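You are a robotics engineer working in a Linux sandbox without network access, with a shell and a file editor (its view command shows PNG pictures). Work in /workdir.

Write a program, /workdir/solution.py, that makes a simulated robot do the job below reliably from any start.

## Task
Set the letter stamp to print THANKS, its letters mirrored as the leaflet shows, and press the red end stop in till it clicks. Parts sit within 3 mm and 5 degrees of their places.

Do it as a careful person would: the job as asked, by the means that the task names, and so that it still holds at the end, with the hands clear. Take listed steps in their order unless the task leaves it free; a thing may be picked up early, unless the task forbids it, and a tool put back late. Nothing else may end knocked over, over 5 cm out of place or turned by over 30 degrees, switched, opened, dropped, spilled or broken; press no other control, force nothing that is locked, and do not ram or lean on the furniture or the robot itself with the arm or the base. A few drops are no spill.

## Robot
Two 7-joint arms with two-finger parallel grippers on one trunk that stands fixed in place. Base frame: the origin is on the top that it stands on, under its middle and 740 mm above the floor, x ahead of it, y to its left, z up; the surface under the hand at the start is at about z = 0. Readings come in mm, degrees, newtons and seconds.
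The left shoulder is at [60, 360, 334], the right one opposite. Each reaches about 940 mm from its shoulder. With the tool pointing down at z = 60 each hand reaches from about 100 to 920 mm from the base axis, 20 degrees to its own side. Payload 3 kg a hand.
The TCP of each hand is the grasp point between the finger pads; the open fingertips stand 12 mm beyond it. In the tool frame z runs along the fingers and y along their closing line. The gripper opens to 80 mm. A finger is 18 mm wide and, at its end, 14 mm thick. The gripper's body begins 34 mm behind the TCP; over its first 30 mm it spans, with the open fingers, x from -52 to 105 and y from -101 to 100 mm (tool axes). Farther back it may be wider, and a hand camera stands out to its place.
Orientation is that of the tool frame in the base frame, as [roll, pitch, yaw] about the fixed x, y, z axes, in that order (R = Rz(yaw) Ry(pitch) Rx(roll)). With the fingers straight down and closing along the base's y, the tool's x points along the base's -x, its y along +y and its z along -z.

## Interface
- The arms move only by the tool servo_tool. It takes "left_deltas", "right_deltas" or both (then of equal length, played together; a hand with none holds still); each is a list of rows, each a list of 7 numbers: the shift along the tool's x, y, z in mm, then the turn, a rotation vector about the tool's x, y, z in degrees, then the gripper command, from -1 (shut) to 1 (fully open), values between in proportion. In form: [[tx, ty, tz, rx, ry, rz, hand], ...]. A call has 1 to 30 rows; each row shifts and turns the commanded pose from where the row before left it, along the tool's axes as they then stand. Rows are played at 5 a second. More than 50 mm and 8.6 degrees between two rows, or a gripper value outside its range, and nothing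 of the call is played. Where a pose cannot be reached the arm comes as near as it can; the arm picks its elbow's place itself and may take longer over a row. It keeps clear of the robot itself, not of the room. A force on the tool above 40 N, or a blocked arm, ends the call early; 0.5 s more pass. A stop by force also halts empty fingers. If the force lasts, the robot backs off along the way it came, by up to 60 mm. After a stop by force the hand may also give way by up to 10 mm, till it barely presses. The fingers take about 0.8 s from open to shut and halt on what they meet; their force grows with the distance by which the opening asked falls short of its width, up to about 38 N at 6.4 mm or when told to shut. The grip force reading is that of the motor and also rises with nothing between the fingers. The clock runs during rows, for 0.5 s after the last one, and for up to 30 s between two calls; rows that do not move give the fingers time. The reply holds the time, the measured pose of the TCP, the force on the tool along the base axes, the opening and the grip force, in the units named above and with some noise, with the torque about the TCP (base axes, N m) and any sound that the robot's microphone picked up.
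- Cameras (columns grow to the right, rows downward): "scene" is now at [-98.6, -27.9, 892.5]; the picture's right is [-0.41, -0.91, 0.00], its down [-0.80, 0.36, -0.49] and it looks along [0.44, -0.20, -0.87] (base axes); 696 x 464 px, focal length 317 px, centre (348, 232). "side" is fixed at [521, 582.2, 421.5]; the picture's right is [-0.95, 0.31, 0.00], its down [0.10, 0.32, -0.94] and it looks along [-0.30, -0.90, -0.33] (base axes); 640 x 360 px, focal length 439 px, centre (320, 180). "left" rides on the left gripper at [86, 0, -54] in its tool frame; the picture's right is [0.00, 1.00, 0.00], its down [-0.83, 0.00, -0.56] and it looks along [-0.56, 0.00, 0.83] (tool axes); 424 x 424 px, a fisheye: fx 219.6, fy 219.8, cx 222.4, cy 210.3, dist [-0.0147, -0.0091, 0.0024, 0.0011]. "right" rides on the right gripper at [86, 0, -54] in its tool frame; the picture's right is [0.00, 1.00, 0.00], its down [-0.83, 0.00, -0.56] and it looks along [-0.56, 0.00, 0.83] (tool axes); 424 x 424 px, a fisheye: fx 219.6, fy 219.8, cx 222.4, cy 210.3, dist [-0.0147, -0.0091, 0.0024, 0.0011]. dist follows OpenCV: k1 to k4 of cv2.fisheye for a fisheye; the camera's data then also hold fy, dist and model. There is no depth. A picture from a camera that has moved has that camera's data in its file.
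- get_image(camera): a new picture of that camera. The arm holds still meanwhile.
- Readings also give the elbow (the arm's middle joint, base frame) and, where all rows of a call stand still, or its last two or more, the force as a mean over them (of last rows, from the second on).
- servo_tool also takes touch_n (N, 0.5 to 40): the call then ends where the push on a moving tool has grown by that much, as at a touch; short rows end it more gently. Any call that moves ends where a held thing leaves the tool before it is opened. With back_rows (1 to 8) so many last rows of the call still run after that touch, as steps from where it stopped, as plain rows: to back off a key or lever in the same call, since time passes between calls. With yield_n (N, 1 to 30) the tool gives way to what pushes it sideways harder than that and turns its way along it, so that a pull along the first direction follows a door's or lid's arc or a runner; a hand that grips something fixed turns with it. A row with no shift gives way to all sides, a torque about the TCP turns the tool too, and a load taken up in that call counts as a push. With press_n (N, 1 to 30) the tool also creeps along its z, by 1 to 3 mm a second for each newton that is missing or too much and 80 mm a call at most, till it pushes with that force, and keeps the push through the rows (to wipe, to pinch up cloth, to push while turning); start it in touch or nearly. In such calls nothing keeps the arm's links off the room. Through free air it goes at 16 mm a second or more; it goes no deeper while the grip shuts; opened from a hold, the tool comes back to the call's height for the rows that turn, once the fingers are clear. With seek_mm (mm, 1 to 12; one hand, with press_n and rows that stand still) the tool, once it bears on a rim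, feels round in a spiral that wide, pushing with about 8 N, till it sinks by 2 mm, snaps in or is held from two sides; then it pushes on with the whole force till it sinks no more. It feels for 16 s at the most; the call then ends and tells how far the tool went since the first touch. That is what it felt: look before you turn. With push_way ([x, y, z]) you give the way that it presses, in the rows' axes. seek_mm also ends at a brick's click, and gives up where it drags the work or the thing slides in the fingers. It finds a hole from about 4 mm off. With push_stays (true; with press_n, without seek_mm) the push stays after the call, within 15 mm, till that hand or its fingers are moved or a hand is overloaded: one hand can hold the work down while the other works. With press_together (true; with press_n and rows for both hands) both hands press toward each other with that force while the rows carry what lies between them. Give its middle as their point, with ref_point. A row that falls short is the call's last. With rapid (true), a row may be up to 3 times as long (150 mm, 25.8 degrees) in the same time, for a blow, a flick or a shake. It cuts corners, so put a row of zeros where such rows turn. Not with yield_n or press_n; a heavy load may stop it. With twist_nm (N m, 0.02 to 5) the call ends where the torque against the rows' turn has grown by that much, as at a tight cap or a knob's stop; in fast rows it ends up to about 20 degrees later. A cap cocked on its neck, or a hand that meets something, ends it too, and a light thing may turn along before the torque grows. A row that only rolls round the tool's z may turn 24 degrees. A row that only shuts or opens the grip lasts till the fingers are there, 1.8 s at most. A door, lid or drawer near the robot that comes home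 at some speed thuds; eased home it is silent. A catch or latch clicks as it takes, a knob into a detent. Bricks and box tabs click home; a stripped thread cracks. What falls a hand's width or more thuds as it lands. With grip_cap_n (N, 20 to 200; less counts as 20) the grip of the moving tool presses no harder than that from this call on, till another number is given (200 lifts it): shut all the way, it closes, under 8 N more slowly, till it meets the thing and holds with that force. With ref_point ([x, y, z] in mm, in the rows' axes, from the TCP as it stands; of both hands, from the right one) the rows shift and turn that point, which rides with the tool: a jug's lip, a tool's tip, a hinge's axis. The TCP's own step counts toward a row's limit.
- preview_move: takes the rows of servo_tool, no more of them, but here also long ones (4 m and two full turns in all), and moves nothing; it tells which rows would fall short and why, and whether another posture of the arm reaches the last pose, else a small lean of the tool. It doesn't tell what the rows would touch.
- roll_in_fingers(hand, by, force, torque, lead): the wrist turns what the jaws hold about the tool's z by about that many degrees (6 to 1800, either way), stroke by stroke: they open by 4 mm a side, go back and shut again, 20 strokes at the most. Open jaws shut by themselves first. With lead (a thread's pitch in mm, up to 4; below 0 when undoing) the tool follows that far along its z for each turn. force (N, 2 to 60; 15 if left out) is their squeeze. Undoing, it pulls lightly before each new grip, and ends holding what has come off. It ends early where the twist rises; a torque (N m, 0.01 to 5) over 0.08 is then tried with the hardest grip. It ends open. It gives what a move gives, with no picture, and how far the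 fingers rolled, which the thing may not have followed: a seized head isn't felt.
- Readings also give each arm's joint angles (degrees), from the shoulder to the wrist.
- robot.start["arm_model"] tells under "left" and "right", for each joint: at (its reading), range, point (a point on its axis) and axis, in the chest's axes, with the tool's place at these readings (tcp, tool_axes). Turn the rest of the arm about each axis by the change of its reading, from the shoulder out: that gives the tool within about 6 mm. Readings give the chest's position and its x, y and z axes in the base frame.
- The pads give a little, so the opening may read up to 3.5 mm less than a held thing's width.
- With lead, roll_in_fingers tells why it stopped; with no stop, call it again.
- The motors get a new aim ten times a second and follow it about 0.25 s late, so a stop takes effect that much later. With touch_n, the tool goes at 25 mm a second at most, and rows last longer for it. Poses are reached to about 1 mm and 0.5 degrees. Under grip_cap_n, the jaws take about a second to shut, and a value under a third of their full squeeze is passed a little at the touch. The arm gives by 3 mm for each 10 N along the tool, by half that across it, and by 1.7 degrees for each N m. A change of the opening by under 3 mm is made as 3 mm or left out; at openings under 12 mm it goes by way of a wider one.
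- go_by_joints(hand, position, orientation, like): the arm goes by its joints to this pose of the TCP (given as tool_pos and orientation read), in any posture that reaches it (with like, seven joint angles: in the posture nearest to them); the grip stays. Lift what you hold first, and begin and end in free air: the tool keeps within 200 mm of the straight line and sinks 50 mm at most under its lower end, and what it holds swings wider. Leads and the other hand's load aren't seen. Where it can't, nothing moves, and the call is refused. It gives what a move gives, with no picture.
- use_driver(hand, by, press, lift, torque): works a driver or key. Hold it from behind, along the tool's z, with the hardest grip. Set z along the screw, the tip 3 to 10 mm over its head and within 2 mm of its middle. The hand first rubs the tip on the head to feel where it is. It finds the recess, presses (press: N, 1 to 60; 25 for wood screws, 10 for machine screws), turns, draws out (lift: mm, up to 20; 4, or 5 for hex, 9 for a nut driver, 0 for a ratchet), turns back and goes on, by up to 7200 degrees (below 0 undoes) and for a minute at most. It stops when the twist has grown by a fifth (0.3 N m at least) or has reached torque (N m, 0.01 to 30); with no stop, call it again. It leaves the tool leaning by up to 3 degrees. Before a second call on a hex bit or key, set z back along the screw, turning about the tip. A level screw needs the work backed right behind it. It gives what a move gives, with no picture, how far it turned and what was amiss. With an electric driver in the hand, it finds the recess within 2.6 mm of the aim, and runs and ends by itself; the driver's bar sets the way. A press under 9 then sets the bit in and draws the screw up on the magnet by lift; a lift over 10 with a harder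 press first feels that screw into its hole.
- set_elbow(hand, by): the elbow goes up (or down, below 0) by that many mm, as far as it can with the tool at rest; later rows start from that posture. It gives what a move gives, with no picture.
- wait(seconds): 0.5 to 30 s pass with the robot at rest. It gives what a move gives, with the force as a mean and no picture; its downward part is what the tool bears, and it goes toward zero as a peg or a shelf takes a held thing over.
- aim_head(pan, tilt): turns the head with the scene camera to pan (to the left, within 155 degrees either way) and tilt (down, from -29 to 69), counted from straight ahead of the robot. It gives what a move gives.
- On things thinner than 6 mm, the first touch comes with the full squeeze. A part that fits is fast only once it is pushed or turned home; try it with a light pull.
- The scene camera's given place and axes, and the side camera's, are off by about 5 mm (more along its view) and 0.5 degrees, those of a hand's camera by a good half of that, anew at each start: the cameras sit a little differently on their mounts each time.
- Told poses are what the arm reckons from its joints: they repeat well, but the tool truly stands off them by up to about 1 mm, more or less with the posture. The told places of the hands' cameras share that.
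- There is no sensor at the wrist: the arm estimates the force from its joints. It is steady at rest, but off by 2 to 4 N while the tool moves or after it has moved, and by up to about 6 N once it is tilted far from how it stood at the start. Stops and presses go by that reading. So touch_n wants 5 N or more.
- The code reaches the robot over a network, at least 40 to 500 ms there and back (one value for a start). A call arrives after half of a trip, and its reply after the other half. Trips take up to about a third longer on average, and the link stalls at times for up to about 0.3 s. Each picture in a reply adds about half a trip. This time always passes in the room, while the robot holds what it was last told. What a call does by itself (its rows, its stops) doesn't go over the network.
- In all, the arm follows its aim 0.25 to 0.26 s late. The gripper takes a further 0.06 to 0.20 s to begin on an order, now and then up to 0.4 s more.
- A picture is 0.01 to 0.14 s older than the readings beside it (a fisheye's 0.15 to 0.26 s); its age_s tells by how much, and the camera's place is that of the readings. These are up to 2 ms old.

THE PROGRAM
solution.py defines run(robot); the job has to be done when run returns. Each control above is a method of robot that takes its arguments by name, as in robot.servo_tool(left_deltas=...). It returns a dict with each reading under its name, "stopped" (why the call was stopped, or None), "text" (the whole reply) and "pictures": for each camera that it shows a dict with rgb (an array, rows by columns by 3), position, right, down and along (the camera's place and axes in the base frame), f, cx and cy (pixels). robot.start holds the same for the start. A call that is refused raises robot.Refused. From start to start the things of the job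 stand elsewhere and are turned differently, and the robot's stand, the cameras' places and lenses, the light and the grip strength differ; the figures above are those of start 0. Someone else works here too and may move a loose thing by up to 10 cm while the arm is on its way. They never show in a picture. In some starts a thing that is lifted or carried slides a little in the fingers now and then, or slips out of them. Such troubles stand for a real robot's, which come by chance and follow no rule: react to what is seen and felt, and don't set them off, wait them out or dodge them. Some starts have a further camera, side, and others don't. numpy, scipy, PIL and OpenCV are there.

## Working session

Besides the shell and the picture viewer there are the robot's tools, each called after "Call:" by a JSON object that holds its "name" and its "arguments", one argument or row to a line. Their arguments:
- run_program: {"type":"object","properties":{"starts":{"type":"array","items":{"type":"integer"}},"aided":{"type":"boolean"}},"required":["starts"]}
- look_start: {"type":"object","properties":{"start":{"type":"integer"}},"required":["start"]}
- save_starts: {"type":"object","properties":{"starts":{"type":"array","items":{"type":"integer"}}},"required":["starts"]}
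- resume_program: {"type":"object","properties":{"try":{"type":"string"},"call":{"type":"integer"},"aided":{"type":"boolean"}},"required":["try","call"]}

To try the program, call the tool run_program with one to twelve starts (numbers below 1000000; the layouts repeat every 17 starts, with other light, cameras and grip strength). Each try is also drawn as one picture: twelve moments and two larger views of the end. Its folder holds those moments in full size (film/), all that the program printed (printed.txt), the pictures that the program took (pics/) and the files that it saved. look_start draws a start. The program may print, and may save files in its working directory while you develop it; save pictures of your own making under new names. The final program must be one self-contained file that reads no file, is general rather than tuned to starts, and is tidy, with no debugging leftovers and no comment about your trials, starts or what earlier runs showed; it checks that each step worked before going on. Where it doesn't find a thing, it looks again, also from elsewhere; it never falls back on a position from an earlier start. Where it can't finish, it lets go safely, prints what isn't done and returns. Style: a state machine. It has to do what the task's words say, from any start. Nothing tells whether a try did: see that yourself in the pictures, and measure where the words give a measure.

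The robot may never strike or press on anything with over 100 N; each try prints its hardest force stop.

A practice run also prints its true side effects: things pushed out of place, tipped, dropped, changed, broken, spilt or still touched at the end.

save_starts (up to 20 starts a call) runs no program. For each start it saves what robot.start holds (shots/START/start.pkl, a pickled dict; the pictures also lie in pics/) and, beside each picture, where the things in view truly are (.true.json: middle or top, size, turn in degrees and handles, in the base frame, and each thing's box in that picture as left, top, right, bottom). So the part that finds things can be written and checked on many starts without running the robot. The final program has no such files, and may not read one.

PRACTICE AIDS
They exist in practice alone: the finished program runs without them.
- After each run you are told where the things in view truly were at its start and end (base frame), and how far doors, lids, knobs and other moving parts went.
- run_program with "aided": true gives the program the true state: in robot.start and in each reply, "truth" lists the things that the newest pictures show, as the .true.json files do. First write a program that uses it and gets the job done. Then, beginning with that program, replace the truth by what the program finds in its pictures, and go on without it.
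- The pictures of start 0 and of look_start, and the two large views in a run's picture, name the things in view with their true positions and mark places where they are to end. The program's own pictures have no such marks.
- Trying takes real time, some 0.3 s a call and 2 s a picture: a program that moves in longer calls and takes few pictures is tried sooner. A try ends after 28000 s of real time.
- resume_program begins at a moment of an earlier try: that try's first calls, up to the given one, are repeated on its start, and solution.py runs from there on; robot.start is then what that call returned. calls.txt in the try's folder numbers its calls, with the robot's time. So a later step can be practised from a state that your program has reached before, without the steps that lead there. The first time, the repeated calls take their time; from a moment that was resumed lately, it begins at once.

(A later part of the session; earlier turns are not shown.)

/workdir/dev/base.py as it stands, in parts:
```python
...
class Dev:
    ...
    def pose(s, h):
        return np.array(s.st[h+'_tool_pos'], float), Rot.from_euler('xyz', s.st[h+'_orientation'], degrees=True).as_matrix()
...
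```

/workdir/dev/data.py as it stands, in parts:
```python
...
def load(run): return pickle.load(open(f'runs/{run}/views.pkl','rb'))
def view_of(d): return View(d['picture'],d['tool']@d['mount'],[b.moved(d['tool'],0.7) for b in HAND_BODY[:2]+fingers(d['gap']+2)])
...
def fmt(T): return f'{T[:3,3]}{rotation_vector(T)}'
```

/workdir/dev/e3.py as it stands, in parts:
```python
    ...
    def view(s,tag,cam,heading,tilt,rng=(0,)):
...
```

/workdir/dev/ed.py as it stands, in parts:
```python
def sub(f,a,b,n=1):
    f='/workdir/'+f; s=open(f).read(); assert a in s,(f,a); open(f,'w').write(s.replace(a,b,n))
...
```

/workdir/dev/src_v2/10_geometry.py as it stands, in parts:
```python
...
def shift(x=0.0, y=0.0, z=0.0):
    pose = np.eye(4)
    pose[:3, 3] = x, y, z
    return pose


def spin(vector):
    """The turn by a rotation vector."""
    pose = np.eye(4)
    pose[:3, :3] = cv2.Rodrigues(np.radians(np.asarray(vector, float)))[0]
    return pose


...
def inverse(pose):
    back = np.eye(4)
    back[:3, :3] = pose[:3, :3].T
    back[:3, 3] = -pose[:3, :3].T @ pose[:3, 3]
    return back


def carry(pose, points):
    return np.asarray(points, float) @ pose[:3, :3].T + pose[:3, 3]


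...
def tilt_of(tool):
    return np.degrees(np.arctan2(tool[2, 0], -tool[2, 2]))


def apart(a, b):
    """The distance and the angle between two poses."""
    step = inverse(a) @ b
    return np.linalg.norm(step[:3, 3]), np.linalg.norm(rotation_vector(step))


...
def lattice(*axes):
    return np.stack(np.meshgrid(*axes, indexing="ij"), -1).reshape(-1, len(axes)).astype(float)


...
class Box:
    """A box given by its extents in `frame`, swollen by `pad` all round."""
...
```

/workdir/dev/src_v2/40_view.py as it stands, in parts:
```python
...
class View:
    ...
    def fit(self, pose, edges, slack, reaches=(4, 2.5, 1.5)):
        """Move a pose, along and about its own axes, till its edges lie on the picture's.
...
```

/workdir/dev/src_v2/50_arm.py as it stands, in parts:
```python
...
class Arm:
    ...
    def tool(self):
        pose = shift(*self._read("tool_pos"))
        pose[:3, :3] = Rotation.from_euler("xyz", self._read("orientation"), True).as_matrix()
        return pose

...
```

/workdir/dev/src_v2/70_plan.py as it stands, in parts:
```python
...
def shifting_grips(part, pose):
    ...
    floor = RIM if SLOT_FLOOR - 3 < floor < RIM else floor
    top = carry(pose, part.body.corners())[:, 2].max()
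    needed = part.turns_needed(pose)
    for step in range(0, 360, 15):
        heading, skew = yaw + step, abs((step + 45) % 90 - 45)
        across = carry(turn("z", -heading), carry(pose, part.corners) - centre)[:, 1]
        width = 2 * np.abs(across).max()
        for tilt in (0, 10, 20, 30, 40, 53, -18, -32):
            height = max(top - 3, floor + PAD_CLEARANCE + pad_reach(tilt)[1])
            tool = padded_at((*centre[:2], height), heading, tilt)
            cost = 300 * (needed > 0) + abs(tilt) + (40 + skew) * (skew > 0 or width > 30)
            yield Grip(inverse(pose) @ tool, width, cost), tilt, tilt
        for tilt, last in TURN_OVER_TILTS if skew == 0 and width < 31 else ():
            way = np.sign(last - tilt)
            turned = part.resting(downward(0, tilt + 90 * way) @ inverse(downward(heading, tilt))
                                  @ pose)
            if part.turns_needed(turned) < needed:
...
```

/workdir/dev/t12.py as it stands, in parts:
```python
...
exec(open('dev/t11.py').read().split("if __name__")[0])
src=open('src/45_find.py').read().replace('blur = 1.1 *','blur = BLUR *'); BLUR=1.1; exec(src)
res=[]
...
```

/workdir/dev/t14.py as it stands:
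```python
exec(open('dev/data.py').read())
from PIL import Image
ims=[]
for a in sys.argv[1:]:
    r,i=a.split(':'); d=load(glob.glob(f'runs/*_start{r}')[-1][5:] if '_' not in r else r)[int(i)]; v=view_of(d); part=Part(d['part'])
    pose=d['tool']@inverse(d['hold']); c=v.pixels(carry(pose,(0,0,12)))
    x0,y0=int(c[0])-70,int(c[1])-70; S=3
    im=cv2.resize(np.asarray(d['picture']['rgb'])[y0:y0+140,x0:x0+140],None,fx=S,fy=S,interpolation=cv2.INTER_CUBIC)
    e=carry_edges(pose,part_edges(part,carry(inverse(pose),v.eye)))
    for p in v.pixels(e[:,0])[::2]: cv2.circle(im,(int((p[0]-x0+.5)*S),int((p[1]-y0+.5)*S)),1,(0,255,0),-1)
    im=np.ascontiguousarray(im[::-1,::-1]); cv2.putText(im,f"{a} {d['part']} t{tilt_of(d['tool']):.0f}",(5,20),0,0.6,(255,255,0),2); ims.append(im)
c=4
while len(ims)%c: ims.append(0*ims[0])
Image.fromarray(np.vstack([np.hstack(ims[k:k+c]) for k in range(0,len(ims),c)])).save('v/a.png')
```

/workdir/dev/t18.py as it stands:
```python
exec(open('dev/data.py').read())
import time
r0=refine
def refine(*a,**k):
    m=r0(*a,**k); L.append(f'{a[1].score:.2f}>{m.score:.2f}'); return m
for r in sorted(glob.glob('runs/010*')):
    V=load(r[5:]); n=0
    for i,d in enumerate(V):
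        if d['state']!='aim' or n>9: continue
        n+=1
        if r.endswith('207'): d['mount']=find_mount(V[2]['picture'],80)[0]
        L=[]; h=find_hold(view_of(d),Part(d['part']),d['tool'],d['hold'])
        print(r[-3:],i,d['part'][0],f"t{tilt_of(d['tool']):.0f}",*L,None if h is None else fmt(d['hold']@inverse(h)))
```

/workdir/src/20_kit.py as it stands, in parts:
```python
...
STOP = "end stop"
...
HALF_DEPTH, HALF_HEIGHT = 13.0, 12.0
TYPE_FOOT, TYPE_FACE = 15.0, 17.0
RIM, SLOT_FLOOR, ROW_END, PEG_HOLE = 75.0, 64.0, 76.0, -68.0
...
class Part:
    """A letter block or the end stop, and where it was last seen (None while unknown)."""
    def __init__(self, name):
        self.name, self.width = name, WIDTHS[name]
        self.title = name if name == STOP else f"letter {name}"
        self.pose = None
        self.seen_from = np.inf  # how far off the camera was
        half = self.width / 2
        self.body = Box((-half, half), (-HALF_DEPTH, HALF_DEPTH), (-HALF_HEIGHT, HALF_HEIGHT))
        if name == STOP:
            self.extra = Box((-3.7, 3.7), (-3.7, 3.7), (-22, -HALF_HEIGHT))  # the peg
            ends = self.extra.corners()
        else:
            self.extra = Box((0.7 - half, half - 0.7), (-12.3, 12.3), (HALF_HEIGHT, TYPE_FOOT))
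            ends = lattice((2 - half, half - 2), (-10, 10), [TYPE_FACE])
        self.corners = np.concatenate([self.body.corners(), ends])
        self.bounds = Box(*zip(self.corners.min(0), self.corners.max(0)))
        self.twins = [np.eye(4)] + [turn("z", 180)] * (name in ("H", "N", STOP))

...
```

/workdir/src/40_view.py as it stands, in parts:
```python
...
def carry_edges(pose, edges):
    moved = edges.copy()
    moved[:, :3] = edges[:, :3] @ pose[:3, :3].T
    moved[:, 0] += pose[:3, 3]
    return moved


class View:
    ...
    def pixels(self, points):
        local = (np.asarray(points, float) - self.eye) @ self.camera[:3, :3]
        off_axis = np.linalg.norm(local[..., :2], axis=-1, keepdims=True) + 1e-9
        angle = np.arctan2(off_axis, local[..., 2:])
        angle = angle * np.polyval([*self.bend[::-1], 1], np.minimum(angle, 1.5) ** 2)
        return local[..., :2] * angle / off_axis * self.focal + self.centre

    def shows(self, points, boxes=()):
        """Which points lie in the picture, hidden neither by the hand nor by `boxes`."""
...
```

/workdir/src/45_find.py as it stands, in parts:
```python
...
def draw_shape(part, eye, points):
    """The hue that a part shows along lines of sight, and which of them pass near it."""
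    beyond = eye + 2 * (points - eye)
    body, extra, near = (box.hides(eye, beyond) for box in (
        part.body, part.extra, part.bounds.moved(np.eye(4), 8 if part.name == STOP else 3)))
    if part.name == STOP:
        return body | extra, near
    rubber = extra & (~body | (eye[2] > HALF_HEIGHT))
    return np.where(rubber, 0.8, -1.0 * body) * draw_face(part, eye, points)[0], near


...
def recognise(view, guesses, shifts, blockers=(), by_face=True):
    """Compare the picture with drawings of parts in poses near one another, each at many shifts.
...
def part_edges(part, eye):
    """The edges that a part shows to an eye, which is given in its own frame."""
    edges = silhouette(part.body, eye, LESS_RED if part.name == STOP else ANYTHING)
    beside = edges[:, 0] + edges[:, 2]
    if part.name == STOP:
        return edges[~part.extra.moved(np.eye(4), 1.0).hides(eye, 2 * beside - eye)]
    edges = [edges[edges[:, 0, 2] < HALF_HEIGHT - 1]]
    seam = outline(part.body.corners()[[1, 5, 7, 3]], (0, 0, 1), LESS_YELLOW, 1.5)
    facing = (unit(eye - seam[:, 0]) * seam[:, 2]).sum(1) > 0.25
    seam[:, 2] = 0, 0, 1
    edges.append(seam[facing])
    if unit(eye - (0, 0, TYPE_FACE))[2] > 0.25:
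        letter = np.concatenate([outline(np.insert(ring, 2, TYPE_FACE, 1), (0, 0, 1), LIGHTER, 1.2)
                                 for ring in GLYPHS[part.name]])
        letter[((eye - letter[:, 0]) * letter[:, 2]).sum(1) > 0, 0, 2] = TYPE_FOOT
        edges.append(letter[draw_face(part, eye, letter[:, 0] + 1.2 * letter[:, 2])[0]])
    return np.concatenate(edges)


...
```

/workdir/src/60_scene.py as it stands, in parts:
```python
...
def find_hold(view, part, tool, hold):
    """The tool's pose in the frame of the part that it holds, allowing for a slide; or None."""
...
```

```bash
cd /workdir && python3 - <<'E'
exec(open('/workdir/dev/ed.py').read())
sub('src/20_kit.py','TYPE_FOOT, TYPE_FACE = 15.0, 17.0','WOOD_TOP, TYPE_FOOT, TYPE_FACE = 13.0, 15.0, 17.0')
sub('src/20_kit.py','''        self.body = Box((-half, half), (-HALF_DEPTH, HALF_DEPTH), (-HALF_HEIGHT, HALF_HEIGHT))
''','''        top = HALF_HEIGHT if name == STOP else WOOD_TOP
        self.body = Box((-half, half), (-HALF_DEPTH, HALF_DEPTH), (-HALF_HEIGHT, top))
''')
sub('src/20_kit.py','Box((0.7 - half, half - 0.7), (-12.3, 12.3), (HALF_HEIGHT, TYPE_FOOT))','Box((0.5 - half, half - 0.5), (-12.5, 12.5), (top, TYPE_FOOT))  # rubber')
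sub('src/45_find.py','(eye[2] > HALF_HEIGHT))','(eye[2] > WOOD_TOP))')
sub('src/45_find.py','edges[:, 0, 2] < HALF_HEIGHT - 1]]','edges[:, 0, 2] < WOOD_TOP - 1]]')
sub('src/70_plan.py','max(top - 3,','max(top - 4,')
E
python3 dev/t18.py | grep -v " e t" | grep -v "^207"
```

```text
200 6 T t36 0.86>0.87 0.86>0.87 0.91>0.87 [ 0.53 -0.09 -1.84][-0.34 -1.09 -0.22]
201 6 T t0 0.92>0.94 0.94>0.94 0.92>0.94 [ 0.25  0.01 -0.7 ][-0.05  3.48  0.13]
201 9 H t0 0.87>0.83 0.86>0.85 0.87>0.83 [ 0.5   0.06 -0.52][ 0.27  0.59 -0.27]
201 12 A t-0 0.88>0.89 0.88>0.90 0.88>0.89 [ 0.26  0.03 -0.29][-0.18 -3.51 -0.07]
201 15 N t-0 0.85>0.86 0.84>0.86 0.85>0.86 [ 0.24  0.03 -0.33][0.02 1.64 0.  ]
201 19 K t12 0.83>0.82 0.84>0.81 0.84>0.82 [-0.55  0.   -1.25][-0.08 -0.38 -0.07]
201 24 S t-12 0.93>0.90 0.94>0.91 0.93>0.90 [ 0.25 -0.01 -0.15][ 0.15  2.41 -0.01]
202 6 T t0 0.93>0.97 0.96>0.96 0.93>0.97 [ 1.1   0.13 -0.49][-0.18  1.77  0.09]
202 9 H t-24 0.92>0.90 0.93>0.92 0.92>0.90 [ 0.48  0.05 -0.69][ 0.02  6.6  -0.05]
202 12 H t-0 0.84>0.86 0.86>0.82 0.84>0.86 [0.18 0.06 0.26][-0.    2.72 -0.07]
202 15 A t24 0.85>0.87 0.85>0.87 0.88>0.87 [-0.95  0.01 -1.87][ 0.11 -3.48 -0.07]
202 17 A t0 0.93>0.92 0.91>0.92 0.93>0.92 [-0.41 -0.02 -0.27][-0.13 -1.44  0.01]
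202 20 N t-0 0.86>0.82 0.85>0.82 0.86>0.82 [ 0.73 -0.06 -0.48][-0.14  0.22  0.06]
202 24 K t24 0.87>0.89 0.87>0.89 0.91>0.89 [ 0.4  -0.08 -1.21][-0.09  2.77  0.01]
202 27 S t-12 0.83>0.82 0.92>0.91 0.91>0.88 [-3.44  0.09 -2.82][  0.1  -10.82   0.09]
203 6 T t36 0.89>0.89 0.92>0.89 0.89>0.89 [ 0.36 -0.04 -1.16][-0.17  0.44  0.13]
203 11 H t12 0.86>0.84 0.86>0.84 0.91>0.85 [ 0.69 -0.07 -1.06][ 0.22  1.   -0.15]
203 15 A t12 0.89>0.91 0.91>0.91 0.90>0.91 [-0.11 -0.03 -0.01][-0.09 -0.79  0.06]
203 18 N t36 0.83>0.82 0.83>0.82 0.83>0.82 [-0.63 -0.12 -1.46][ 0.23 -1.27 -0.03]
203 21 K t-12 0.91>0.87 0.90>0.87 0.91>0.87 [-0.04  0.02  0.03][0.2  2.97 0.04]
203 24 S t0 0.84>0.83 0.85>0.83 0.84>0.83 [ 0.88 -0.06 -0.73][0.   3.31 0.07]
204 7 T t0 0.89>0.90 0.89>0.90 0.92>0.90 [-0.19 -0.13  0.08][-0.24 -2.18 -0.26]
204 10 H t-12 0.86>0.82 0.85>0.82 0.86>0.82 [ 1.22  0.03 -0.21][ 0.06  1.43 -0.13]
204 14 A t12 0.88>0.87 0.88>0.87 0.91>0.88 [0.45 0.04 0.3 ][ 0.01  0.64 -0.01]
204 18 N t12 0.82>0.83 0.89>0.89 0.88>0.85 [ 1.39  0.02 -0.98][-0.17  2.31  0.25]
204 21 K t-0 0.87>0.85 0.86>0.87 0.87>0.85 [ 0.38  0.07 -0.26][ 0.13  2.29 -0.06]
204 24 S t12 0.83>0.86 0.83>0.86 0.87>0.87 [ 1.2   0.14 -0.68][-0.23  1.97 -0.05]
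205 6 T t0 0.89>0.91 0.89>0.91 0.91>0.90 [ 1.42  0.01 -1.39][-0.12  5.86  0.09]
205 10 H t-12 0.83>0.81 0.81>0.80 0.83>0.81 [ 0.26 -0.18 -1.65][0.2  2.72 0.12]
205 13 A t12 0.86>0.89 0.86>0.89 0.90>0.89 [ 0.25 -0.11  0.06][-0.02  1.78  0.04]
205 18 N t24 0.76>0.76 0.80>0.76 0.83>0.73 [-1.1   0.09 -4.09][-0.11  1.21  0.09]
205 23 K t24 0.84>0.81 0.84>0.81 0.88>0.84 [-1.24  0.01 -2.52][-0.23 -0.36 -0.24]
205 26 S t36 0.75>0.76 0.79>0.77 0.84>0.83 [  2.59   0.27 -10.52][-0.14  5.93  0.04]
205 28 S t0 0.85>0.83 0.85>0.83 0.85>0.83 [ 1.12 -0.12 -0.34][-0.31  2.36  0.11]
206 6 T t12 0.93>0.95 0.95>0.95 0.93>0.95 [ 1.52  0.04 -1.23][-0.24  3.7  -0.  ]
206 9 H t-0 0.90>0.90 0.90>0.83 0.91>0.90 [-1.32 -0.09 -0.09][ 0.08 -2.84  0.02]
206 12 A t24 0.87>0.86 0.88>0.87 0.88>0.86 [-0.2  -0.1   0.25][-0.19 -0.23  0.12]
206 15 N t-0 0.84>0.85 0.84>0.83 0.84>0.85 [ 1.36  0.09 -0.16][ 0.11  2.09 -0.29]
206 19 K t24 0.78>0.82 0.81>0.82 0.88>0.82 [-1.74 -0.04 -1.01][ 0.04 -0.65 -0.04]
206 21 K t-0 0.89>0.79 0.90>0.88 0.90>0.79 [-2.23 -0.02 -0.73][-0.09 -2.69 -0.03]
206 24 S t24 0.86>0.85 0.89>0.86 0.86>0.85 [-1.23 -0.05  0.23][-0.05 -0.34 -0.01]
208 8 T t-0 0.93>0.95 0.95>0.95 0.93>0.95 [ 1.29  0.07 -1.01][-0.18  3.02  0.15]
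208 12 H t0 0.87>0.83 0.86>0.83 0.87>0.83 [ 1.08 -0.14 -1.02][ 0.08 -1.2   0.12]
208 16 A t-0 0.89>0.87 0.86>0.88 0.89>0.87 [ 0.45 -0.07 -0.74][-0.08  2.54  0.01]
208 19 N t0 0.87>0.82 0.85>0.82 0.87>0.82 [ 0.64 -0.06 -0.55][-0.26  0.33  0.14]
208 22 K t-12 0.93>0.90 0.92>0.90 0.93>0.90 [ 0.6  -0.06 -0.31][0.01 3.39 0.15]
208 25 S t24 0.89>0.89 0.91>0.89 0.89>0.89 [ 0.38 -0.08 -0.41][-0.24 -0.18 -0.02]
209 8 T t24 0.90>0.92 0.91>0.94 0.90>0.94 [-0.92  0.1  -2.39][-0.23 -2.95 -0.01]
209 12 H t-0 0.84>0.86 0.86>0.79 0.84>0.86 [ 1.28  0.   -0.48][-0.2   3.53  0.01]
209 15 A t12 0.92>0.92 0.92>0.92 0.92>0.92 [-0.11 -0.02 -0.64][ 0.01 -1.17 -0.02]
209 18 N t-0 0.90>0.87 0.91>0.90 0.90>0.87 [-0.48 -0.   -0.68][ 0.17 -1.64  0.21]
209 21 N t0 0.89>0.84 0.91>0.85 0.90>0.84 [-0.61  0.04 -0.02][0.02 0.46 0.02]
209 24 K t-24 0.90>0.87 0.91>0.88 0.90>0.87 [ 0.07 -0.07 -0.21][0.   3.09 0.02]
209 27 S t-0 0.87>0.86 0.88>0.86 0.87>0.86 [ 1.58  0.09 -0.84][ 0.    0.49 -0.01]
210 6 T t-0 0.90>0.93 0.90>0.93 0.93>0.93 [ 1.24 -0.04 -0.75][-0.03  2.11 -0.02]
210 9 H t-0 0.86>0.82 0.86>0.81 0.86>0.82 [ 2.1  -0.15 -0.62][ 0.1  -0.38  0.07]
211 9 T t-0 0.90>0.91 0.92>0.91 0.90>0.92 [-0.55  0.   -0.03][-0.03 -1.93 -0.12]
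211 12 H t-24 0.88>0.86 0.88>0.86 0.92>0.88 [ 0.15 -0.03 -0.86][0.01 7.01 0.04]
211 15 A t12 0.90>0.90 0.90>0.90 0.90>0.90 [ 0.19 -0.02 -0.18][-0.    1.11  0.03]
211 18 N t0 0.86>0.80 0.83>0.82 0.86>0.80 [ 0.91 -0.07 -0.56][0.06 0.38 0.06]
211 21 K t12 0.84>0.84 0.84>0.84 0.88>0.84 [ 0.05 -0.06 -0.2 ][0.05 1.43 0.03]
211 24 S t24 0.86>0.85 0.88>0.85 0.86>0.85 [-0.19  0.03 -0.35][-0.08 -0.8  -0.03]
```

```bash
cd /workdir && python3 - <<'E'
s=open('dev/t14.py').read()
s=s.replace("    im=np.ascontiguousarray(im[::-1,::-1])","""    h=find_hold(v,part,d['tool'],d['hold']); pose=d['tool']@inverse(h)
    e=carry_edges(pose,part_edges(part,carry(inverse(pose),v.eye)))
    for p in v.pixels(e[:,0])[::2]: cv2.circle(im,(int((p[0]-x0+.5)*S),int((p[1]-y0+.5)*S)),1,(0,255,255),-1)
    im=np.ascontiguousarray(im[::-1,::-1])""").replace("int(c[0])-70,int(c[1])-70; S=3","int(c[0])-45,int(c[1])-60; S=5").replace("y0+140","y0+95").replace("x0+140","x0+90").replace("(0,255,0),-1)","(255,0,255),-1)")
open('dev/t14.py','w').write(s)
E
python3 dev/t14.py 202:27 205:26 205:6 202:9 211:12 201:6 209:12 205:18
```

```text
(no output)
```

View /workdir/v/a.png

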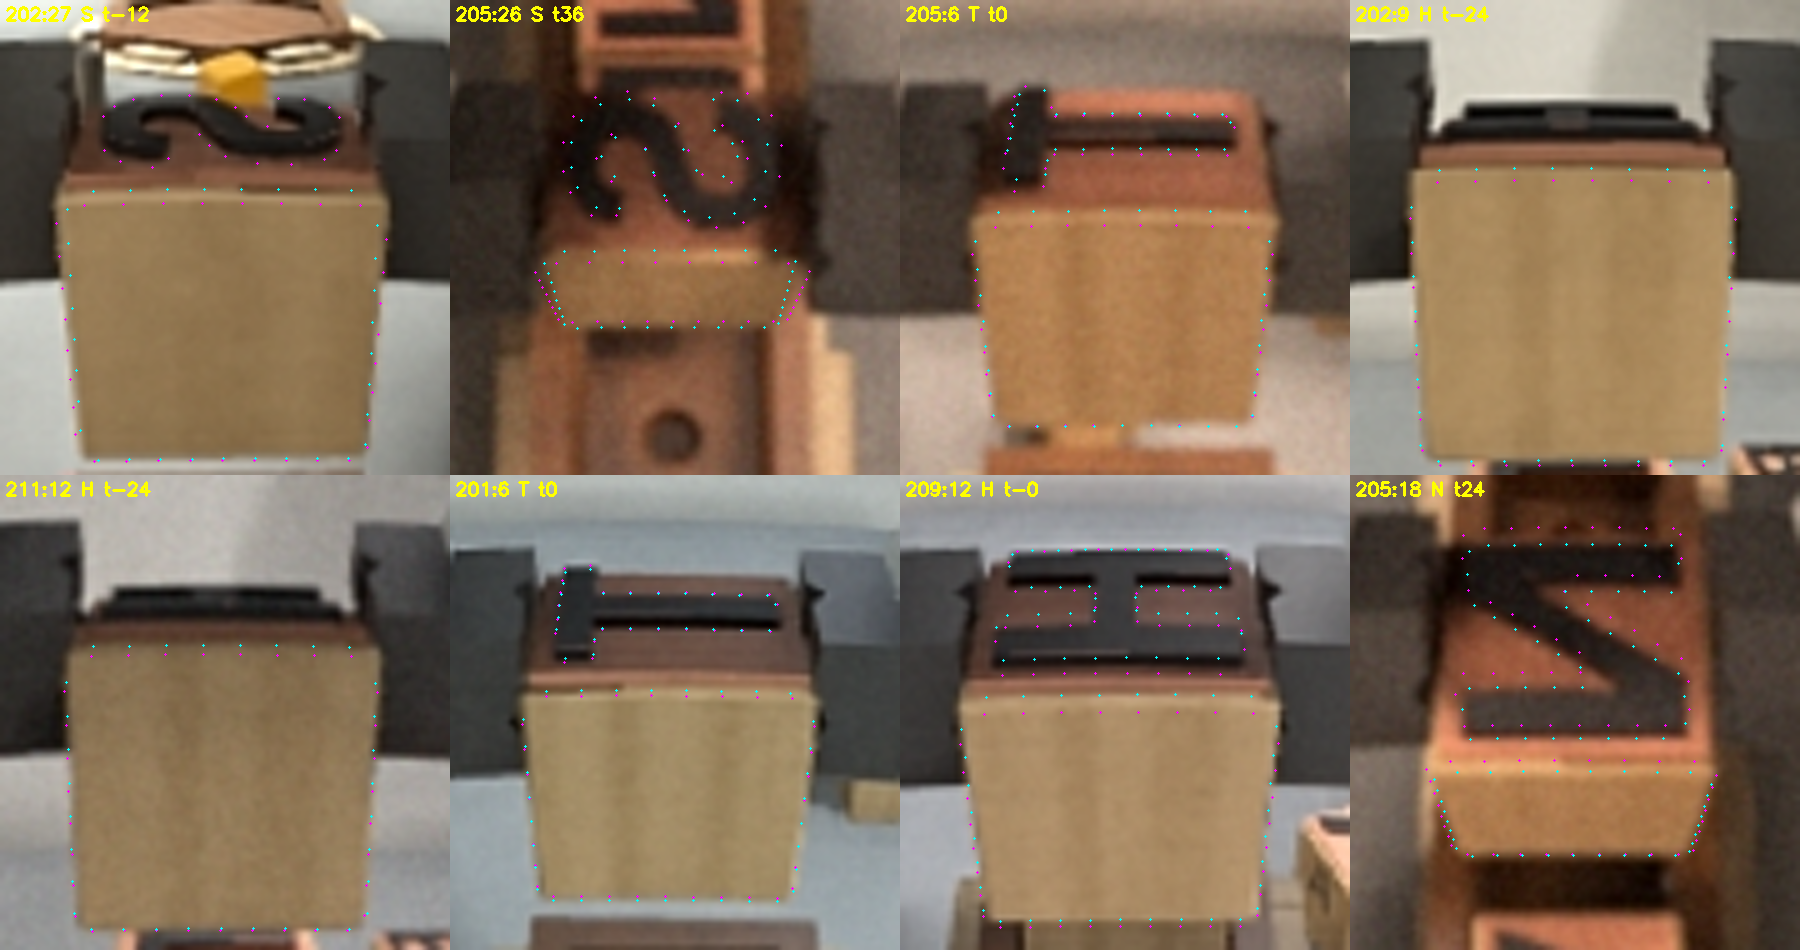

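```bash
cd /workdir && cat > dev/t21.py <<'E'
exec(open('dev/data.py').read())
import time
def fit_part(view,part,pose,axes,slack,reaches):
    pivot = axes.copy(); pivot[:3, 3] = pose[:3, 3]
    edges = carry_edges(pose, part_edges(part, carry(inverse(pose), view.eye)))
    edges = edges[view.shows(edges[:, 0])]
    fitted, share = view.fit(pivot, carry_edges(inverse(pivot), edges), slack, reaches)
    return fitted @ inverse(pivot) @ pose, share
for r in sorted(glob.glob('runs/010*')):
    V=load(r[5:]); n=0
    if r.endswith('207'): continue
    for i,d in enumerate(V):
        if d['state']!='aim': continue
        v=view_of(d); part=Part(d['part']); tool=d['tool']; pose=tool@inverse(d['hold']); here=shift(*pose[:3,3]); out=[]
        for a in (0,-10,10):
            for o in lattice((0,-4,4),[0],(0,4,8,-4)):
                p0=shift(*tool[:3,:3]@o)@here@spin(tool[:3,1]*a)@inverse(here)@pose
                p,s=fit_part(v,part,p0,tool,(2,0.3,2,0.5,1,0.5),(5,3,1.5,1.5))
                out.append((s-np.dot(apart(p,pose),(0.008,0.008)),s,p))
        b=max(out,key=lambda o:o[0]); far=max([o for o in out if apart(o[2],b[2])[0]>3]+[(0,0,0)],key=lambda o:o[0])
        sc=recognise(v,[(part,b[2])],np.zeros((1,3)),by_face=False)[0].score
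        print(r[-3:],i,d['part'][0],f"t{tilt_of(d['tool']):.0f}",f'first {out[0][1]:.2f} best {b[1]:.2f} rival {far[1]:.2f} ncc {sc:.2f}',fmt(inverse(pose)@b[2]))
E
time python3 dev/t21.py
```

```text
200 6 T t36 first 0.99 best 0.99 rival 0.99 ncc 0.86 [ 0.71 -0.13 -0.6 ][-0.18 -0.61 -0.12]
201 6 T t0 first 0.89 best 0.91 rival 0.83 ncc 0.96 [ 0.14  0.02 -0.42][-0.01  1.72  0.14]
201 9 H t0 first 0.78 best 0.80 rival 0.71 ncc 0.82 [ 0.19  0.08 -0.25][ 0.31 -0.21 -0.31]
201 12 A t-0 first 0.87 best 0.89 rival 0.74 ncc 0.87 [ 0.75 -0.01  0.28][ 0.03  0.08 -0.09]
201 15 N t-0 first 0.92 best 0.92 rival 0.61 ncc 0.81 [-0.15  0.   -0.08][ 0.13 -1.14 -0.06]
201 19 K t12 first 0.96 best 0.96 rival 0.63 ncc 0.81 [ 0.05 -0.01 -0.41][-0.08  0.06 -0.03]
201 24 S t-12 first 0.90 best 0.90 rival 0.67 ncc 0.90 [ 0.24 -0.   -0.09][ 0.19  1.09 -0.02]
201 28 e t80 first 0.75 best 0.80 rival 0.73 ncc 0.98 [ 1.26 -0.07 -1.46][0.05 0.17 0.05]
202 6 T t0 first 0.99 best 0.99 rival 0.87 ncc 0.97 [ 0.66  0.07 -0.03][-0.17  1.01  0.14]
202 9 H t-24 first 0.95 best 0.98 rival 0.73 ncc 0.89 [0.1  0.05 0.45][ 0.01  1.19 -0.02]
202 12 H t-0 first 0.88 best 0.88 rival 0.64 ncc 0.82 [0.18 0.04 0.22][-0.12 -0.77  0.02]
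202 15 A t24 first 0.90 best 0.90 rival 0.71 ncc 0.82 [-0.05  0.04 -0.13][-0.01 -0.56  0.01]
202 17 A t0 first 0.83 best 0.83 rival 0.66 ncc 0.92 [-0.37 -0.03 -0.17][-0.09 -0.96  0.  ]
202 20 N t-0 first 0.92 best 0.94 rival 0.42 ncc 0.82 [ 0.47 -0.04 -0.27][-0.14  0.1   0.06]
202 24 K t24 first 0.86 best 0.93 rival 0.68 ncc 0.89 [ 0.61 -0.09 -1.42][-0.13  2.26  0.07]
202 27 S t-12 first 0.92 best 0.93 rival 0.88 ncc 0.80 [0.13 0.02 0.25][ 0.09 -1.15  0.01]
202 31 e t80 first 0.70 best 0.82 rival 0.61 ncc 0.98 [ 1.48  0.05 -2.68][ 0.07  0.47 -0.08]
203 6 T t36 first 0.93 best 0.94 rival 0.73 ncc 0.89 [ 0.08  0.   -0.18][-0.05  0.09  0.07]
203 11 H t12 first 0.82 best 0.83 rival 0.68 ncc 0.83 [ 0.45 -0.05 -0.66][ 0.22  0.44 -0.14]
203 15 A t12 first 0.88 best 0.90 rival 0.61 ncc 0.91 [-0.31 -0.01 -0.25][-0.07 -0.76  0.  ]
203 18 N t36 first 0.99 best 0.99 rival 0.75 ncc 0.82 [-0.54 -0.1  -0.97][ 0.24 -0.91 -0.03]
203 21 K t-12 first 0.84 best 0.88 rival 0.90 ncc 0.87 [-0.26  0.06  0.17][0.2  2.48 0.02]
203 24 S t0 first 0.81 best 0.89 rival 0.50 ncc 0.82 [ 0.45 -0.03 -0.34][ 0.21  0.06 -0.06]
203 27 e t72 first 0.85 best 0.85 rival 0.57 ncc 0.97 [ 0.65  0.07 -1.46][ 0.01  0.29 -0.01]
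204 7 T t0 first 0.97 best 0.97 rival 0.52 ncc 0.90 [ 0.11 -0.16  0.41][-0.19 -1.35 -0.22]
204 10 H t-12 first 0.87 best 0.88 rival 0.88 ncc 0.79 [0.8  0.05 0.02][ 0.04  0.87 -0.07]
204 14 A t12 first 0.91 best 0.92 rival 0.64 ncc 0.87 [0.55 0.05 0.26][ 0.02  0.32 -0.01]
204 18 N t12 first 0.76 best 0.87 rival 0.74 ncc 0.85 [ 1.59  0.02 -1.07][-0.16  1.33  0.2 ]
204 21 K t-0 first 0.94 best 0.97 rival 0.41 ncc 0.85 [ 0.76  0.06 -0.34][ 0.13  1.49 -0.05]
204 24 S t12 first 0.84 best 0.87 rival 0.63 ncc 0.86 [ 1.66  0.1  -1.19][-0.17  1.49 -0.01]
204 27 e t72 first 0.73 best 0.85 rival 0.49 ncc 0.97 [ 0.37  0.01 -2.01][-0.06 -0.23  0.02]
205 6 T t0 first 0.88 best 0.88 rival 0.70 ncc 0.86 [ 0.21 -0.02 -0.05][-0.17  0.3   0.12]
205 10 H t-12 first 0.82 best 0.84 rival 0.84 ncc 0.82 [ 0.85 -0.19 -1.83][0.22 2.   0.1 ]
205 13 A t12 first 0.92 best 0.93 rival 0.64 ncc 0.89 [ 0.51 -0.1  -0.16][-0.03  1.46  0.01]
205 18 N t24 first 0.92 best 0.93 rival 0.60 ncc 0.76 [-0.67  0.07 -3.12][-0.03  1.51  0.08]
205 23 K t24 first 0.94 best 1.00 rival 0.67 ncc 0.76 [-0.45 -0.01 -0.63][-0.24  0.67 -0.12]
205 26 S t36 first 0.76 best 0.83 rival 0.72 ncc 0.76 [ 1.16 -0.06 -6.56][0.09 1.49 0.04]
205 28 S t0 first 0.72 best 0.78 rival 0.64 ncc 0.83 [ 0.77 -0.17 -0.  ][-0.27  0.77  0.15]
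205 31 e t80 first 0.74 best 0.82 rival 0.77 ncc 0.96 [ 0.74  0.09 -2.65][0.01 0.77 0.01]
205 32 e t78 first 0.88 best 0.88 rival 0.87 ncc 0.99 [ 0.46  0.36 -0.42][ 0.13 -0.06 -0.05]
205 33 e t78 first 0.87 best 0.89 rival 0.73 ncc 0.98 [ 0.66  0.2  -1.47][-0.01  0.25 -0.08]
205 35 e t80 first 0.81 best 0.86 rival 0.83 ncc 0.96 [ 0.76  0.04 -2.9 ][ 0.05  0.67 -0.01]
206 6 T t12 first 0.87 best 0.96 rival 0.81 ncc 0.92 [ 1.53  0.03 -1.06][-0.26  2.54  0.02]
206 9 H t-0 first 0.80 best 0.84 rival 0.53 ncc 0.83 [-0.99 -0.06  0.13][0.08 0.48 0.02]
206 12 A t24 first 0.92 best 0.92 rival 0.65 ncc 0.86 [-0.13 -0.09 -0.  ][-0.19 -0.09  0.12]
206 15 N t-0 first 0.96 best 0.98 rival 0.60 ncc 0.79 [0.99 0.08 0.11][ 0.1  -0.43 -0.29]
206 19 K t24 first 0.98 best 0.99 rival 0.65 ncc 0.82 [-1.58 -0.04 -0.58][ 0.04 -0.4  -0.04]
206 21 K t-0 first 0.88 best 0.92 rival 0.62 ncc 0.79 [-1.17 -0.02  0.24][0.03 1.13 0.06]
206 24 S t24 first 0.92 best 0.94 rival 0.68 ncc 0.85 [-0.99 -0.06  0.79][-0.02 -0.14  0.03]
206 28 e t80 first 0.68 best 0.75 rival 0.60 ncc 0.97 [ 1.51  0.1  -3.39][-0.04  0.09 -0.03]
206 29 e t79 first 0.62 best 0.72 rival 0.71 ncc 0.98 [ 0.86 -0.25 -1.79][ 0.21  0.71 -0.05]
206 30 e t78 first 0.81 best 0.81 rival 0.70 ncc 0.98 [ 0.46 -0.02 -0.98][ 0.13  0.22 -0.03]
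208 8 T t-0 first 0.97 best 0.97 rival 0.75 ncc 0.96 [ 0.89  0.02 -0.55][-0.1   1.75  0.11]
208 12 H t0 first 0.77 best 0.80 rival 0.65 ncc 0.82 [ 1.48 -0.15 -1.44][ 0.16 -0.01  0.07]
208 16 A t-0 first 0.89 best 0.91 rival 0.83 ncc 0.87 [ 0.84 -0.06 -0.83][-0.08  1.69  0.  ]
208 19 N t0 first 0.89 best 0.89 rival 0.65 ncc 0.82 [ 0.73 -0.05 -0.61][-0.23  0.3   0.14]
208 22 K t-12 first 0.88 best 0.89 rival 0.95 ncc 0.91 [ 0.13 -0.1   0.13][0.03 1.95 0.11]
208 25 S t24 first 0.92 best 0.93 rival 0.82 ncc 0.89 [-0.02 -0.07  0.28][-0.23 -0.31  0.  ]
208 29 e t80 first 0.85 best 0.89 rival 0.85 ncc 0.96 [ 2.55 -0.01 -3.95][ 0.13  1.16 -0.1 ]
208 30 e t78 first 0.87 best 0.92 rival 0.75 ncc 0.99 [ 0.66 -0.26 -1.76][ 0.1   0.58 -0.04]
209 8 T t24 first 0.97 best 0.97 rival 0.76 ncc 0.91 [ 0.26 -0.03  0.14][-0.06 -0.66  0.04]
209 12 H t-0 first 0.97 best 0.97 rival 0.60 ncc 0.78 [ 1.17 -0.04 -0.48][-0.26 -0.71  0.04]
209 15 A t12 first 0.94 best 0.96 rival 0.70 ncc 0.92 [-0.18 -0.   -0.67][ 0.01 -0.92  0.05]
209 18 N t-0 first 0.85 best 0.90 rival 0.64 ncc 0.87 [-0.77  0.02 -0.84][ 0.17 -0.86  0.19]
209 21 N t0 first 0.93 best 0.96 rival 0.71 ncc 0.85 [-0.67  0.03 -0.05][ 0.03  0.52 -0.  ]
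209 24 K t-24 first 0.93 best 0.93 rival 0.93 ncc 0.90 [-0.39 -0.08  0.34][0.01 0.74 0.01]
209 27 S t-0 first 0.92 best 0.93 rival 0.81 ncc 0.86 [ 1.38  0.1  -0.66][ 0.01  0.21 -0.02]
209 31 e t72 first 0.89 best 0.90 rival 0.79 ncc 0.98 [ 1.17 -0.03 -3.49][ 0.09  0.29 -0.05]
210 6 T t-0 first 0.92 best 0.92 rival 0.87 ncc 0.88 [ 0.83 -0.08 -0.28][-0.01  1.19 -0.01]
210 9 H t-0 first 0.85 best 0.86 rival 0.41 ncc 0.82 [ 1.79 -0.14 -0.38][ 0.11 -0.44  0.11]
211 9 T t-0 first 0.95 best 0.97 rival 0.81 ncc 0.92 [-0.2  -0.02  0.37][-0.01 -1.2  -0.08]
211 12 H t-24 first 1.00 best 1.00 rival 0.65 ncc 0.87 [-0.58  0.03  0.56][-0.04  0.79  0.02]
211 15 A t12 first 0.95 best 0.95 rival 0.60 ncc 0.90 [ 0.21 -0.02 -0.16][-0.    0.9   0.03]
211 18 N t0 first 0.87 best 0.88 rival 0.46 ncc 0.80 [ 0.61 -0.06 -0.32][ 0.12 -0.15  0.04]
211 21 K t12 first 0.94 best 0.94 rival 0.54 ncc 0.84 [ 0.02 -0.07 -0.12][0.08 1.12 0.06]
211 24 S t24 first 0.94 best 0.95 rival 0.74 ncc 0.85 [-0.21  0.03 -0.3 ][-0.08 -0.58 -0.05]
211 28 e t72 first 0.78 best 0.78 rival 0.67 ncc 0.94 [ 0.62  0.05 -1.73][ 0.04  0.08 -0.12]
real	0m22.479s
user	0m22.492s
sys	0m0.172s
```

```bash
cd /workdir && for r in 205 206 208; do echo == $r; awk '/plan end stop.*slot/{p=1} p' runs/010_start$r/trace.txt | grep -vE "refine|^[A-Z]+ cpu" | sed -E 's/ q\[[^]]*\]//; s/ [lr] \[[^]]*\]//' | cut -c1-150 | head -42; done
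```

```text
== 205
  plan end stop left slot tilt -10 [ 124.5 -146.6    8. ] 151 up [-1.  0.  0.] -> [ 275.9 -146.5   83.7] 80
   #220 t378 rel[-149.3  -60.7   98.5] h96 t10 gap37.4 F[ 2.1  0.1 -1.8]  
   #221 t381 rel[ -79.9 -158.2  115.6] h151 t-10 gap37.4 F[ 1.  -0.8  0.2]  
   #222 t382 rel[ -80.  -158.   115.6] h151 t-10 gap37.4 F[ 1.1 -0.7  0. ]  
   look 30 (call 223)
   #224 t384 rel[ -80.7 -159.5   59.9] h151 t-10 gap37.4 F[0.6 1.3 0.9]  
   #225 t387 rel[ -80.3 -159.    16. ] h151 t-10 gap37.4 F[0.1 0.7 1.3]  
   #226 t388 rel[ -80.4 -159.    15.7] h151 t-10 gap25.2 F[0.2 0.5 1.3]  
   #227 t390 rel[ -80.7 -159.2  115.4] h151 t-10 gap25.2 F[ 1.1 -0.1  0.2]  
   #228 t393 rel[-131.1 -151.3   91. ] h-180 t30 gap25.2 F[ 2.2 -1.  -0.3]  
   #229 t395 rel[-102.  -134.7  116.3] h-146 t66 gap25.2 F[-0.1 -0.3  0.8]  
   #230 t398 rel[-75.1   0.4 128.3] h-91 t80 gap25.2 F[-2.4  0.   1.5]  
   #231 t399 rel[-74.9   0.  128.5] h-91 t80 gap25.2 F[-2.3  0.   1.3]  
   look 31 (call 232)
  hold change end stop [-1.6  0.1  2. ][-0.  -2.3  0. ]
  holder [ 276.1 -222.    -0.1] -89.92 share 0.95
   #233 t400 rel[-76.4   0.2 118. ] h-89 t78 gap25.2 F[-1.8  0.   3. ]  
   #234 t402 rel[-77.3  -0.3  95.4] h-89 t78 gap25.2 F[-0.4  0.1  2.8]  
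   #235 t404 rel[-74.5  -0.6  95.5] h-90 t78 gap25.2 F[-0.6 -0.1  3. ]  
   #236 t406 rel[-74.3   0.4  92.7] h-89 t78 gap25.2 F[0.3 0.2 3.3]  STOP stopped in row 6 (left hand): the force on the tool changed by as much as wa
   #237 t407 rel[-77.3   0.4 127.4] h-89 t78 gap25.2 F[-0.1 -1.1  1.5]  
   #238 t408 rel[-77.1   0.3 127.4] h-89 t78 gap25.2 F[-0.3 -1.3  1.6]  
   look 32 (call 239)
  hold change end stop [ 0.8  0.4 -1.2][ 0.1  0.5 -0.1]
  holder [ 276.  -222.1   -0. ] -89.93 share 0.93
   #240 t410 rel[-77.4  -0.4 119.2] h-88 t78 gap25.2 F[-2.1  0.1  2.3]  
   #241 t412 rel[-77.4   0.2  97. ] h-88 t78 gap25.2 F[-0.9 -0.7  1. ]  
   #242 t413 rel[-74.7  -0.   97.1] h-88 t78 gap25.2 F[-0.6 -0.1  1.4]  
   #243 t416 rel[-75.4  -0.1  92. ] h-88 t78 gap25.2 F[-0.2 -0.1  2.4]  STOP stopped in row 6 (left hand): the force on the tool changed by as much as
   #244 t417 rel[-78.6  -0.6 128. ] h-88 t78 gap25.2 F[-0.7 -0.7  0.4]  
   #245 t418 rel[-78.4  -0.7 128. ] h-88 t78 gap25.2 F[-0.8 -0.7  0.3]  
   look 33 (call 246)
  hold change end stop [ 0.3  0.3 -0.6][-0.   0.  -0.1]
  holder [ 275.8 -222.1   -0.1] -89.93 share 0.95
   #247 t420 rel[-78.   -0.6 119.5] h-88 t78 gap25.2 F[-1.6 -0.5  2.2]  
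   #248 t422 rel[-78.2  -1.   97.1] h-88 t78 gap25.2 F[-2.3 -0.9  2.4]  
   #249 t423 rel[-74.5  -0.9  97.3] h-88 t78 gap25.2 F[-1.7  0.   1.9]  
   #250 t425 rel[-75.   -0.8  92.8] h-88 t78 gap25.2 F[-1.1 -0.2  2.1]  STOP stopped in row 7 (left hand): the force on the tool changed by as much as
   #251 t427 rel[-78.   -1.1 128.2] h-88 t78 gap25.2 F[-1.2  0.3  1.7]  
  SETBACK the end stop does not go into the slot
   #252 t430 rel[-100.3  -54.6  172.1] h174 t27 gap25.2 F[0.3 0.9 1.3]  
   #253 t433 rel[ -64.9 -124.9  115.5] h120 t-10 gap25.2 F[0.9 0.7 0.1]  
== 206
  plan end stop left slot tilt -10 [ 202.4 -113.5    8. ] -171 up [-1. -0.  0.] -> [325.4 -98.3  83.7] 80
   #203 t326 rel[ -60.9 -123.7  116.1] h-60 t10 gap37.0 F[-0.3  1.3 -1.5]  
   #204 t330 rel[ -76.3 -122.1   78.5] h76 t5 gap37.0 F[-1.8  0.1 -1.8]  
   #205 t334 rel[ -56.5 -129.9  115.4] h-150 t-10 gap37.0 F[-1.   1.8 -1.1]  
   #206 t335 rel[ -56.5 -130.   115.5] h-150 t-10 gap37.0 F[-0.9  1.9 -1. ]  
   look 27 (call 207)
   #208 t336 rel[ -53.8 -133.4   60.2] h-150 t-10 gap37.0 F[ 0.2  1.1 -1.4]  
   #209 t339 rel[ -53.8 -134.5   15.6] h-150 t-10 gap37.0 F[-2.4  2.3 -0.9]  
   #210 t340 rel[ -53.8 -134.4   15.7] h-150 t-10 gap25.2 F[-2.4  2.2 -0.6]  
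   #211 t343 rel[ -54.3 -134.4  114.9] h-150 t-10 gap25.2 F[-0.8  0.2 -0.6]  
   #212 t345 rel[ -59.9 -131.6  196.7] h-126 t47 gap25.2 F[ 1.2 -2.4 -5.4]  
   #213 t348 rel[-75.2   0.  128.7] h-90 t80 gap25.2 F[-0.9 -0.6 -4.7]  
   #214 t349 rel[-75.1   0.  128.7] h-90 t80 gap25.2 F[-0.9 -0.6 -4.8]  
   look 28 (call 215)
  hold change end stop [ 0.5  0.2 -1.5][ 0.1 -1.2 -0.1]
  holder [ 325.5 -174.2    0.4] -89.85 share 0.94
   #216 t350 rel[-79.1  -0.3 121.7] h-90 t79 gap25.2 F[-1.5 -0.1 -4.1]  
   #217 t352 rel[-79.3  -0.9  99.2] h-90 t79 gap25.2 F[-1.4 -0.4 -6.1]  
   #218 t353 rel[-76.6  -0.8  98.8] h-90 t79 gap25.2 F[-1.5 -0.5 -7.1]  
   #219 t355 rel[-76.8  -0.8  93.4] h-89 t79 gap25.2 F[-1.4 -1.  -5.9]  STOP stopped in row 8 (left hand): the force on the tool changed by as much as
   #220 t357 rel[-80.5  -0.7 130.6] h-89 t79 gap25.2 F[-1.6 -0.4 -6.5]  
   #221 t358 rel[-80.3  -0.7 130.5] h-89 t79 gap25.2 F[-1.7 -0.4 -6.3]  
   look 29 (call 222)
  hold change end stop [-0.4 -0.5  0.8][ 0.2 -0.8  0.1]
  holder [ 325.5 -174.7    0.3] -89.76 share 0.91
   #223 t359 rel[-79.2   0.3 121.7] h-87 t78 gap25.2 F[-0.8 -0.3 -6.1]  
   #224 t361 rel[-78.7   0.8  97.8] h-89 t78 gap25.2 F[-1.  -0.3 -4.8]  
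   #225 t362 rel[-76.3   0.   97.5] h-89 t78 gap25.2 F[-0.3  1.5 -4.7]  
   #226 t364 rel[-76.7  -0.2  93.9] h-89 t78 gap25.2 F[-1.5 -1.2 -4.7]  STOP stopped in row 7 (left hand): the force on the tool changed by as much as
   #227 t366 rel[-78.8  -0.5 129.8] h-89 t78 gap25.2 F[-2.4 -1.  -5.7]  
   #228 t367 rel[-78.7  -0.6 129.7] h-89 t78 gap25.2 F[-2.4 -0.9 -6. ]  
   look 30 (call 229)
  hold change end stop [ 0.6  0.  -1.3][ 0.1  0.7 -0. ]
  holder [ 325.4 -174.6    0.2] -89.78 share 0.90
   #230 t368 rel[-79.1   0.  121.5] h-88 t78 gap25.2 F[-1.7 -0.2 -3.5]  
   #231 t370 rel[-80.1  -0.3  99.2] h-88 t78 gap25.2 F[-1.9 -0.3 -5.1]  
   #232 t371 rel[-76.5  -0.4  99.1] h-88 t78 gap25.2 F[-1.7  0.4 -5.5]  
   #233 t374 rel[-77.1  -0.5  93.5] h-88 t79 gap25.2 F[-1.  -0.8 -4.7]  STOP stopped in row 8 (left hand): the force on the tool changed by as much as
   #234 t375 rel[-77.1  -0.5  93.5] h-88 t79 gap37.2 F[-0.9 -0.8 -4.7]  
   #235 t376 rel[-80.   -0.1 130.5] h-88 t78 gap37.2 F[-1.9  0.3 -6.2]  
CHECK_ROW cpu24
   #236 t377 rel[-79.7  -0.2 130.4] h-88 t79 gap37.2 F[-2.   0.3 -6.2]  
== 208
  plan end stop left slot tilt -10 [ 205.7 -212.2    8. ] 26 up [-1.  0.  0.] -> [ 325.1 -196.3   83.7] 80
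   #202 t336 rel[ -60.2 -118.3  116.5] h-150 t10 gap37.2 F[0.2 1.5 0.8]  
   #203 t339 rel[ -62.5 -114.9  115.6] h120 t0 gap37.2 F[0.3 2.4 1.8]  
   #204 t342 rel[ -63.3 -112.9  116. ] h30 t-10 gap37.2 F[0.9 2.8 0.2]  
   #205 t343 rel[ -63.2 -112.9  116. ] h30 t-10 gap37.2 F[1.  2.8 0.3]  
   look 28 (call 206)
   #207 t345 rel[ -63.2 -113.7   60.7] h30 t-10 gap37.2 F[0.7 3.3 0.5]  
   #208 t348 rel[ -63.5 -113.7   15.2] h30 t-10 gap37.2 F[1.6 3.2 2.7]  
   #209 t349 rel[ -63.6 -113.7   15.3] h30 t-10 gap25.2 F[1.6 3.3 2.7]  
   #210 t351 rel[ -63.7 -113.1  115. ] h30 t-10 gap25.2 F[1.  2.8 0.3]  
   #211 t354 rel[-57.9 -55.9 206.8] h135 t-17 gap25.2 F[ 0.3  2.5 -1.1]  
   #212 t358 rel[-75.9   0.3 128.8] h-92 t80 gap25.2 F[ 1.   1.4 -0.1]  
   #213 t359 rel[-75.8   0.3 128.7] h-89 t80 gap25.2 F[ 0.9  1.4 -0.8]  
   look 29 (call 214)
  hold change end stop [ 0.  -0.3  1.4][-0.1 -1.8  0. ]
  holder [ 325.3 -271.1   -0.2] -89.86 share 0.94
   #215 t360 rel[-77.9  -0.2 118.9] h-92 t78 gap25.2 F[1.6 0.6 1.8]  
   #216 t362 rel[-78.6   0.5  96.3] h-92 t78 gap25.2 F[ 2.6  1.7 -0.5]  
   #217 t364 rel[-75.4  -0.   96.4] h-92 t78 gap25.2 F[ 1.   1.9 -1. ]  
   #218 t366 rel[-75.    0.4  91.6] h-92 t78 gap25.2 F[1.5 3.8 0.5]  STOP stopped in row 6 (left hand): the force on the tool changed by as much as wa
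   #219 t368 rel[-78.1   0.1 127.8] h-90 t78 gap25.2 F[ 0.6  2.2 -2. ]  
   #220 t368 rel[-78.   -0.  127.8] h-90 t78 gap25.2 F[ 0.8  2.7 -2.2]  
   look 30 (call 221)
  hold change end stop [ 0.6 -0.3 -1.8][ 0.1  0.7 -0. ]
  holder [ 325.2 -271.    -0.2] -89.94 share 0.96
   #222 t370 rel[-79.    0.4 120. ] h-89 t79 gap25.2 F[2.3 0.3 0. ]  
   #223 t372 rel[-78.8   1.   97.3] h-89 t79 gap25.2 F[1.9 1.4 1.2]  
   #224 t373 rel[-76.2   0.4  97.4] h-89 t79 gap25.2 F[2.5 3.1 0.6]  
   #225 t376 rel[-75.9   0.4  87. ] h-89 t79 gap25.2 F[2.  1.3 0.8]  
   #226 t377 rel[-75.9   0.3  87.1] h-89 t79 gap37.2 F[2.1 1.4 0.9]  
   #227 t378 rel[-79.    0.6 128.7] h-89 t79 gap37.2 F[ 1.   1.7 -1.4]  
CHECK_ROW cpu24
   #228 t379 rel[-78.8   0.4 128.5] h-89 t79 gap37.2 F[ 0.9  1.7 -1.4]  
   look 31 (call 229)
  holder [ 325.4 -271.    -0.1] -90.00 share 0.93
  inslot end stop [0. 0. 0.][0. 0. 0.]
   #230 t382 rel[-61.4 -19.7 176.5] h154 t21 gap37.2 F[ 2.   2.7 -1.7]  
   #231 t385 rel[-71.6   0.4 140.3] h90 t0 gap37.2 F[ 1.1  0.6 -0.7]  
   #232 t386 rel[-71.6   0.1 140.1] h90 t0 gap37.2 F[ 1.1  1.2 -0.8]  
   look 32 (call 233)
  holder [ 325.4 -271.    -0. ] -89.98 share 0.99
   #234 t388 rel[-71.6   0.2 140.1] h90 t0 gap0.0 F[ 1.   1.3 -0.9]  
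```

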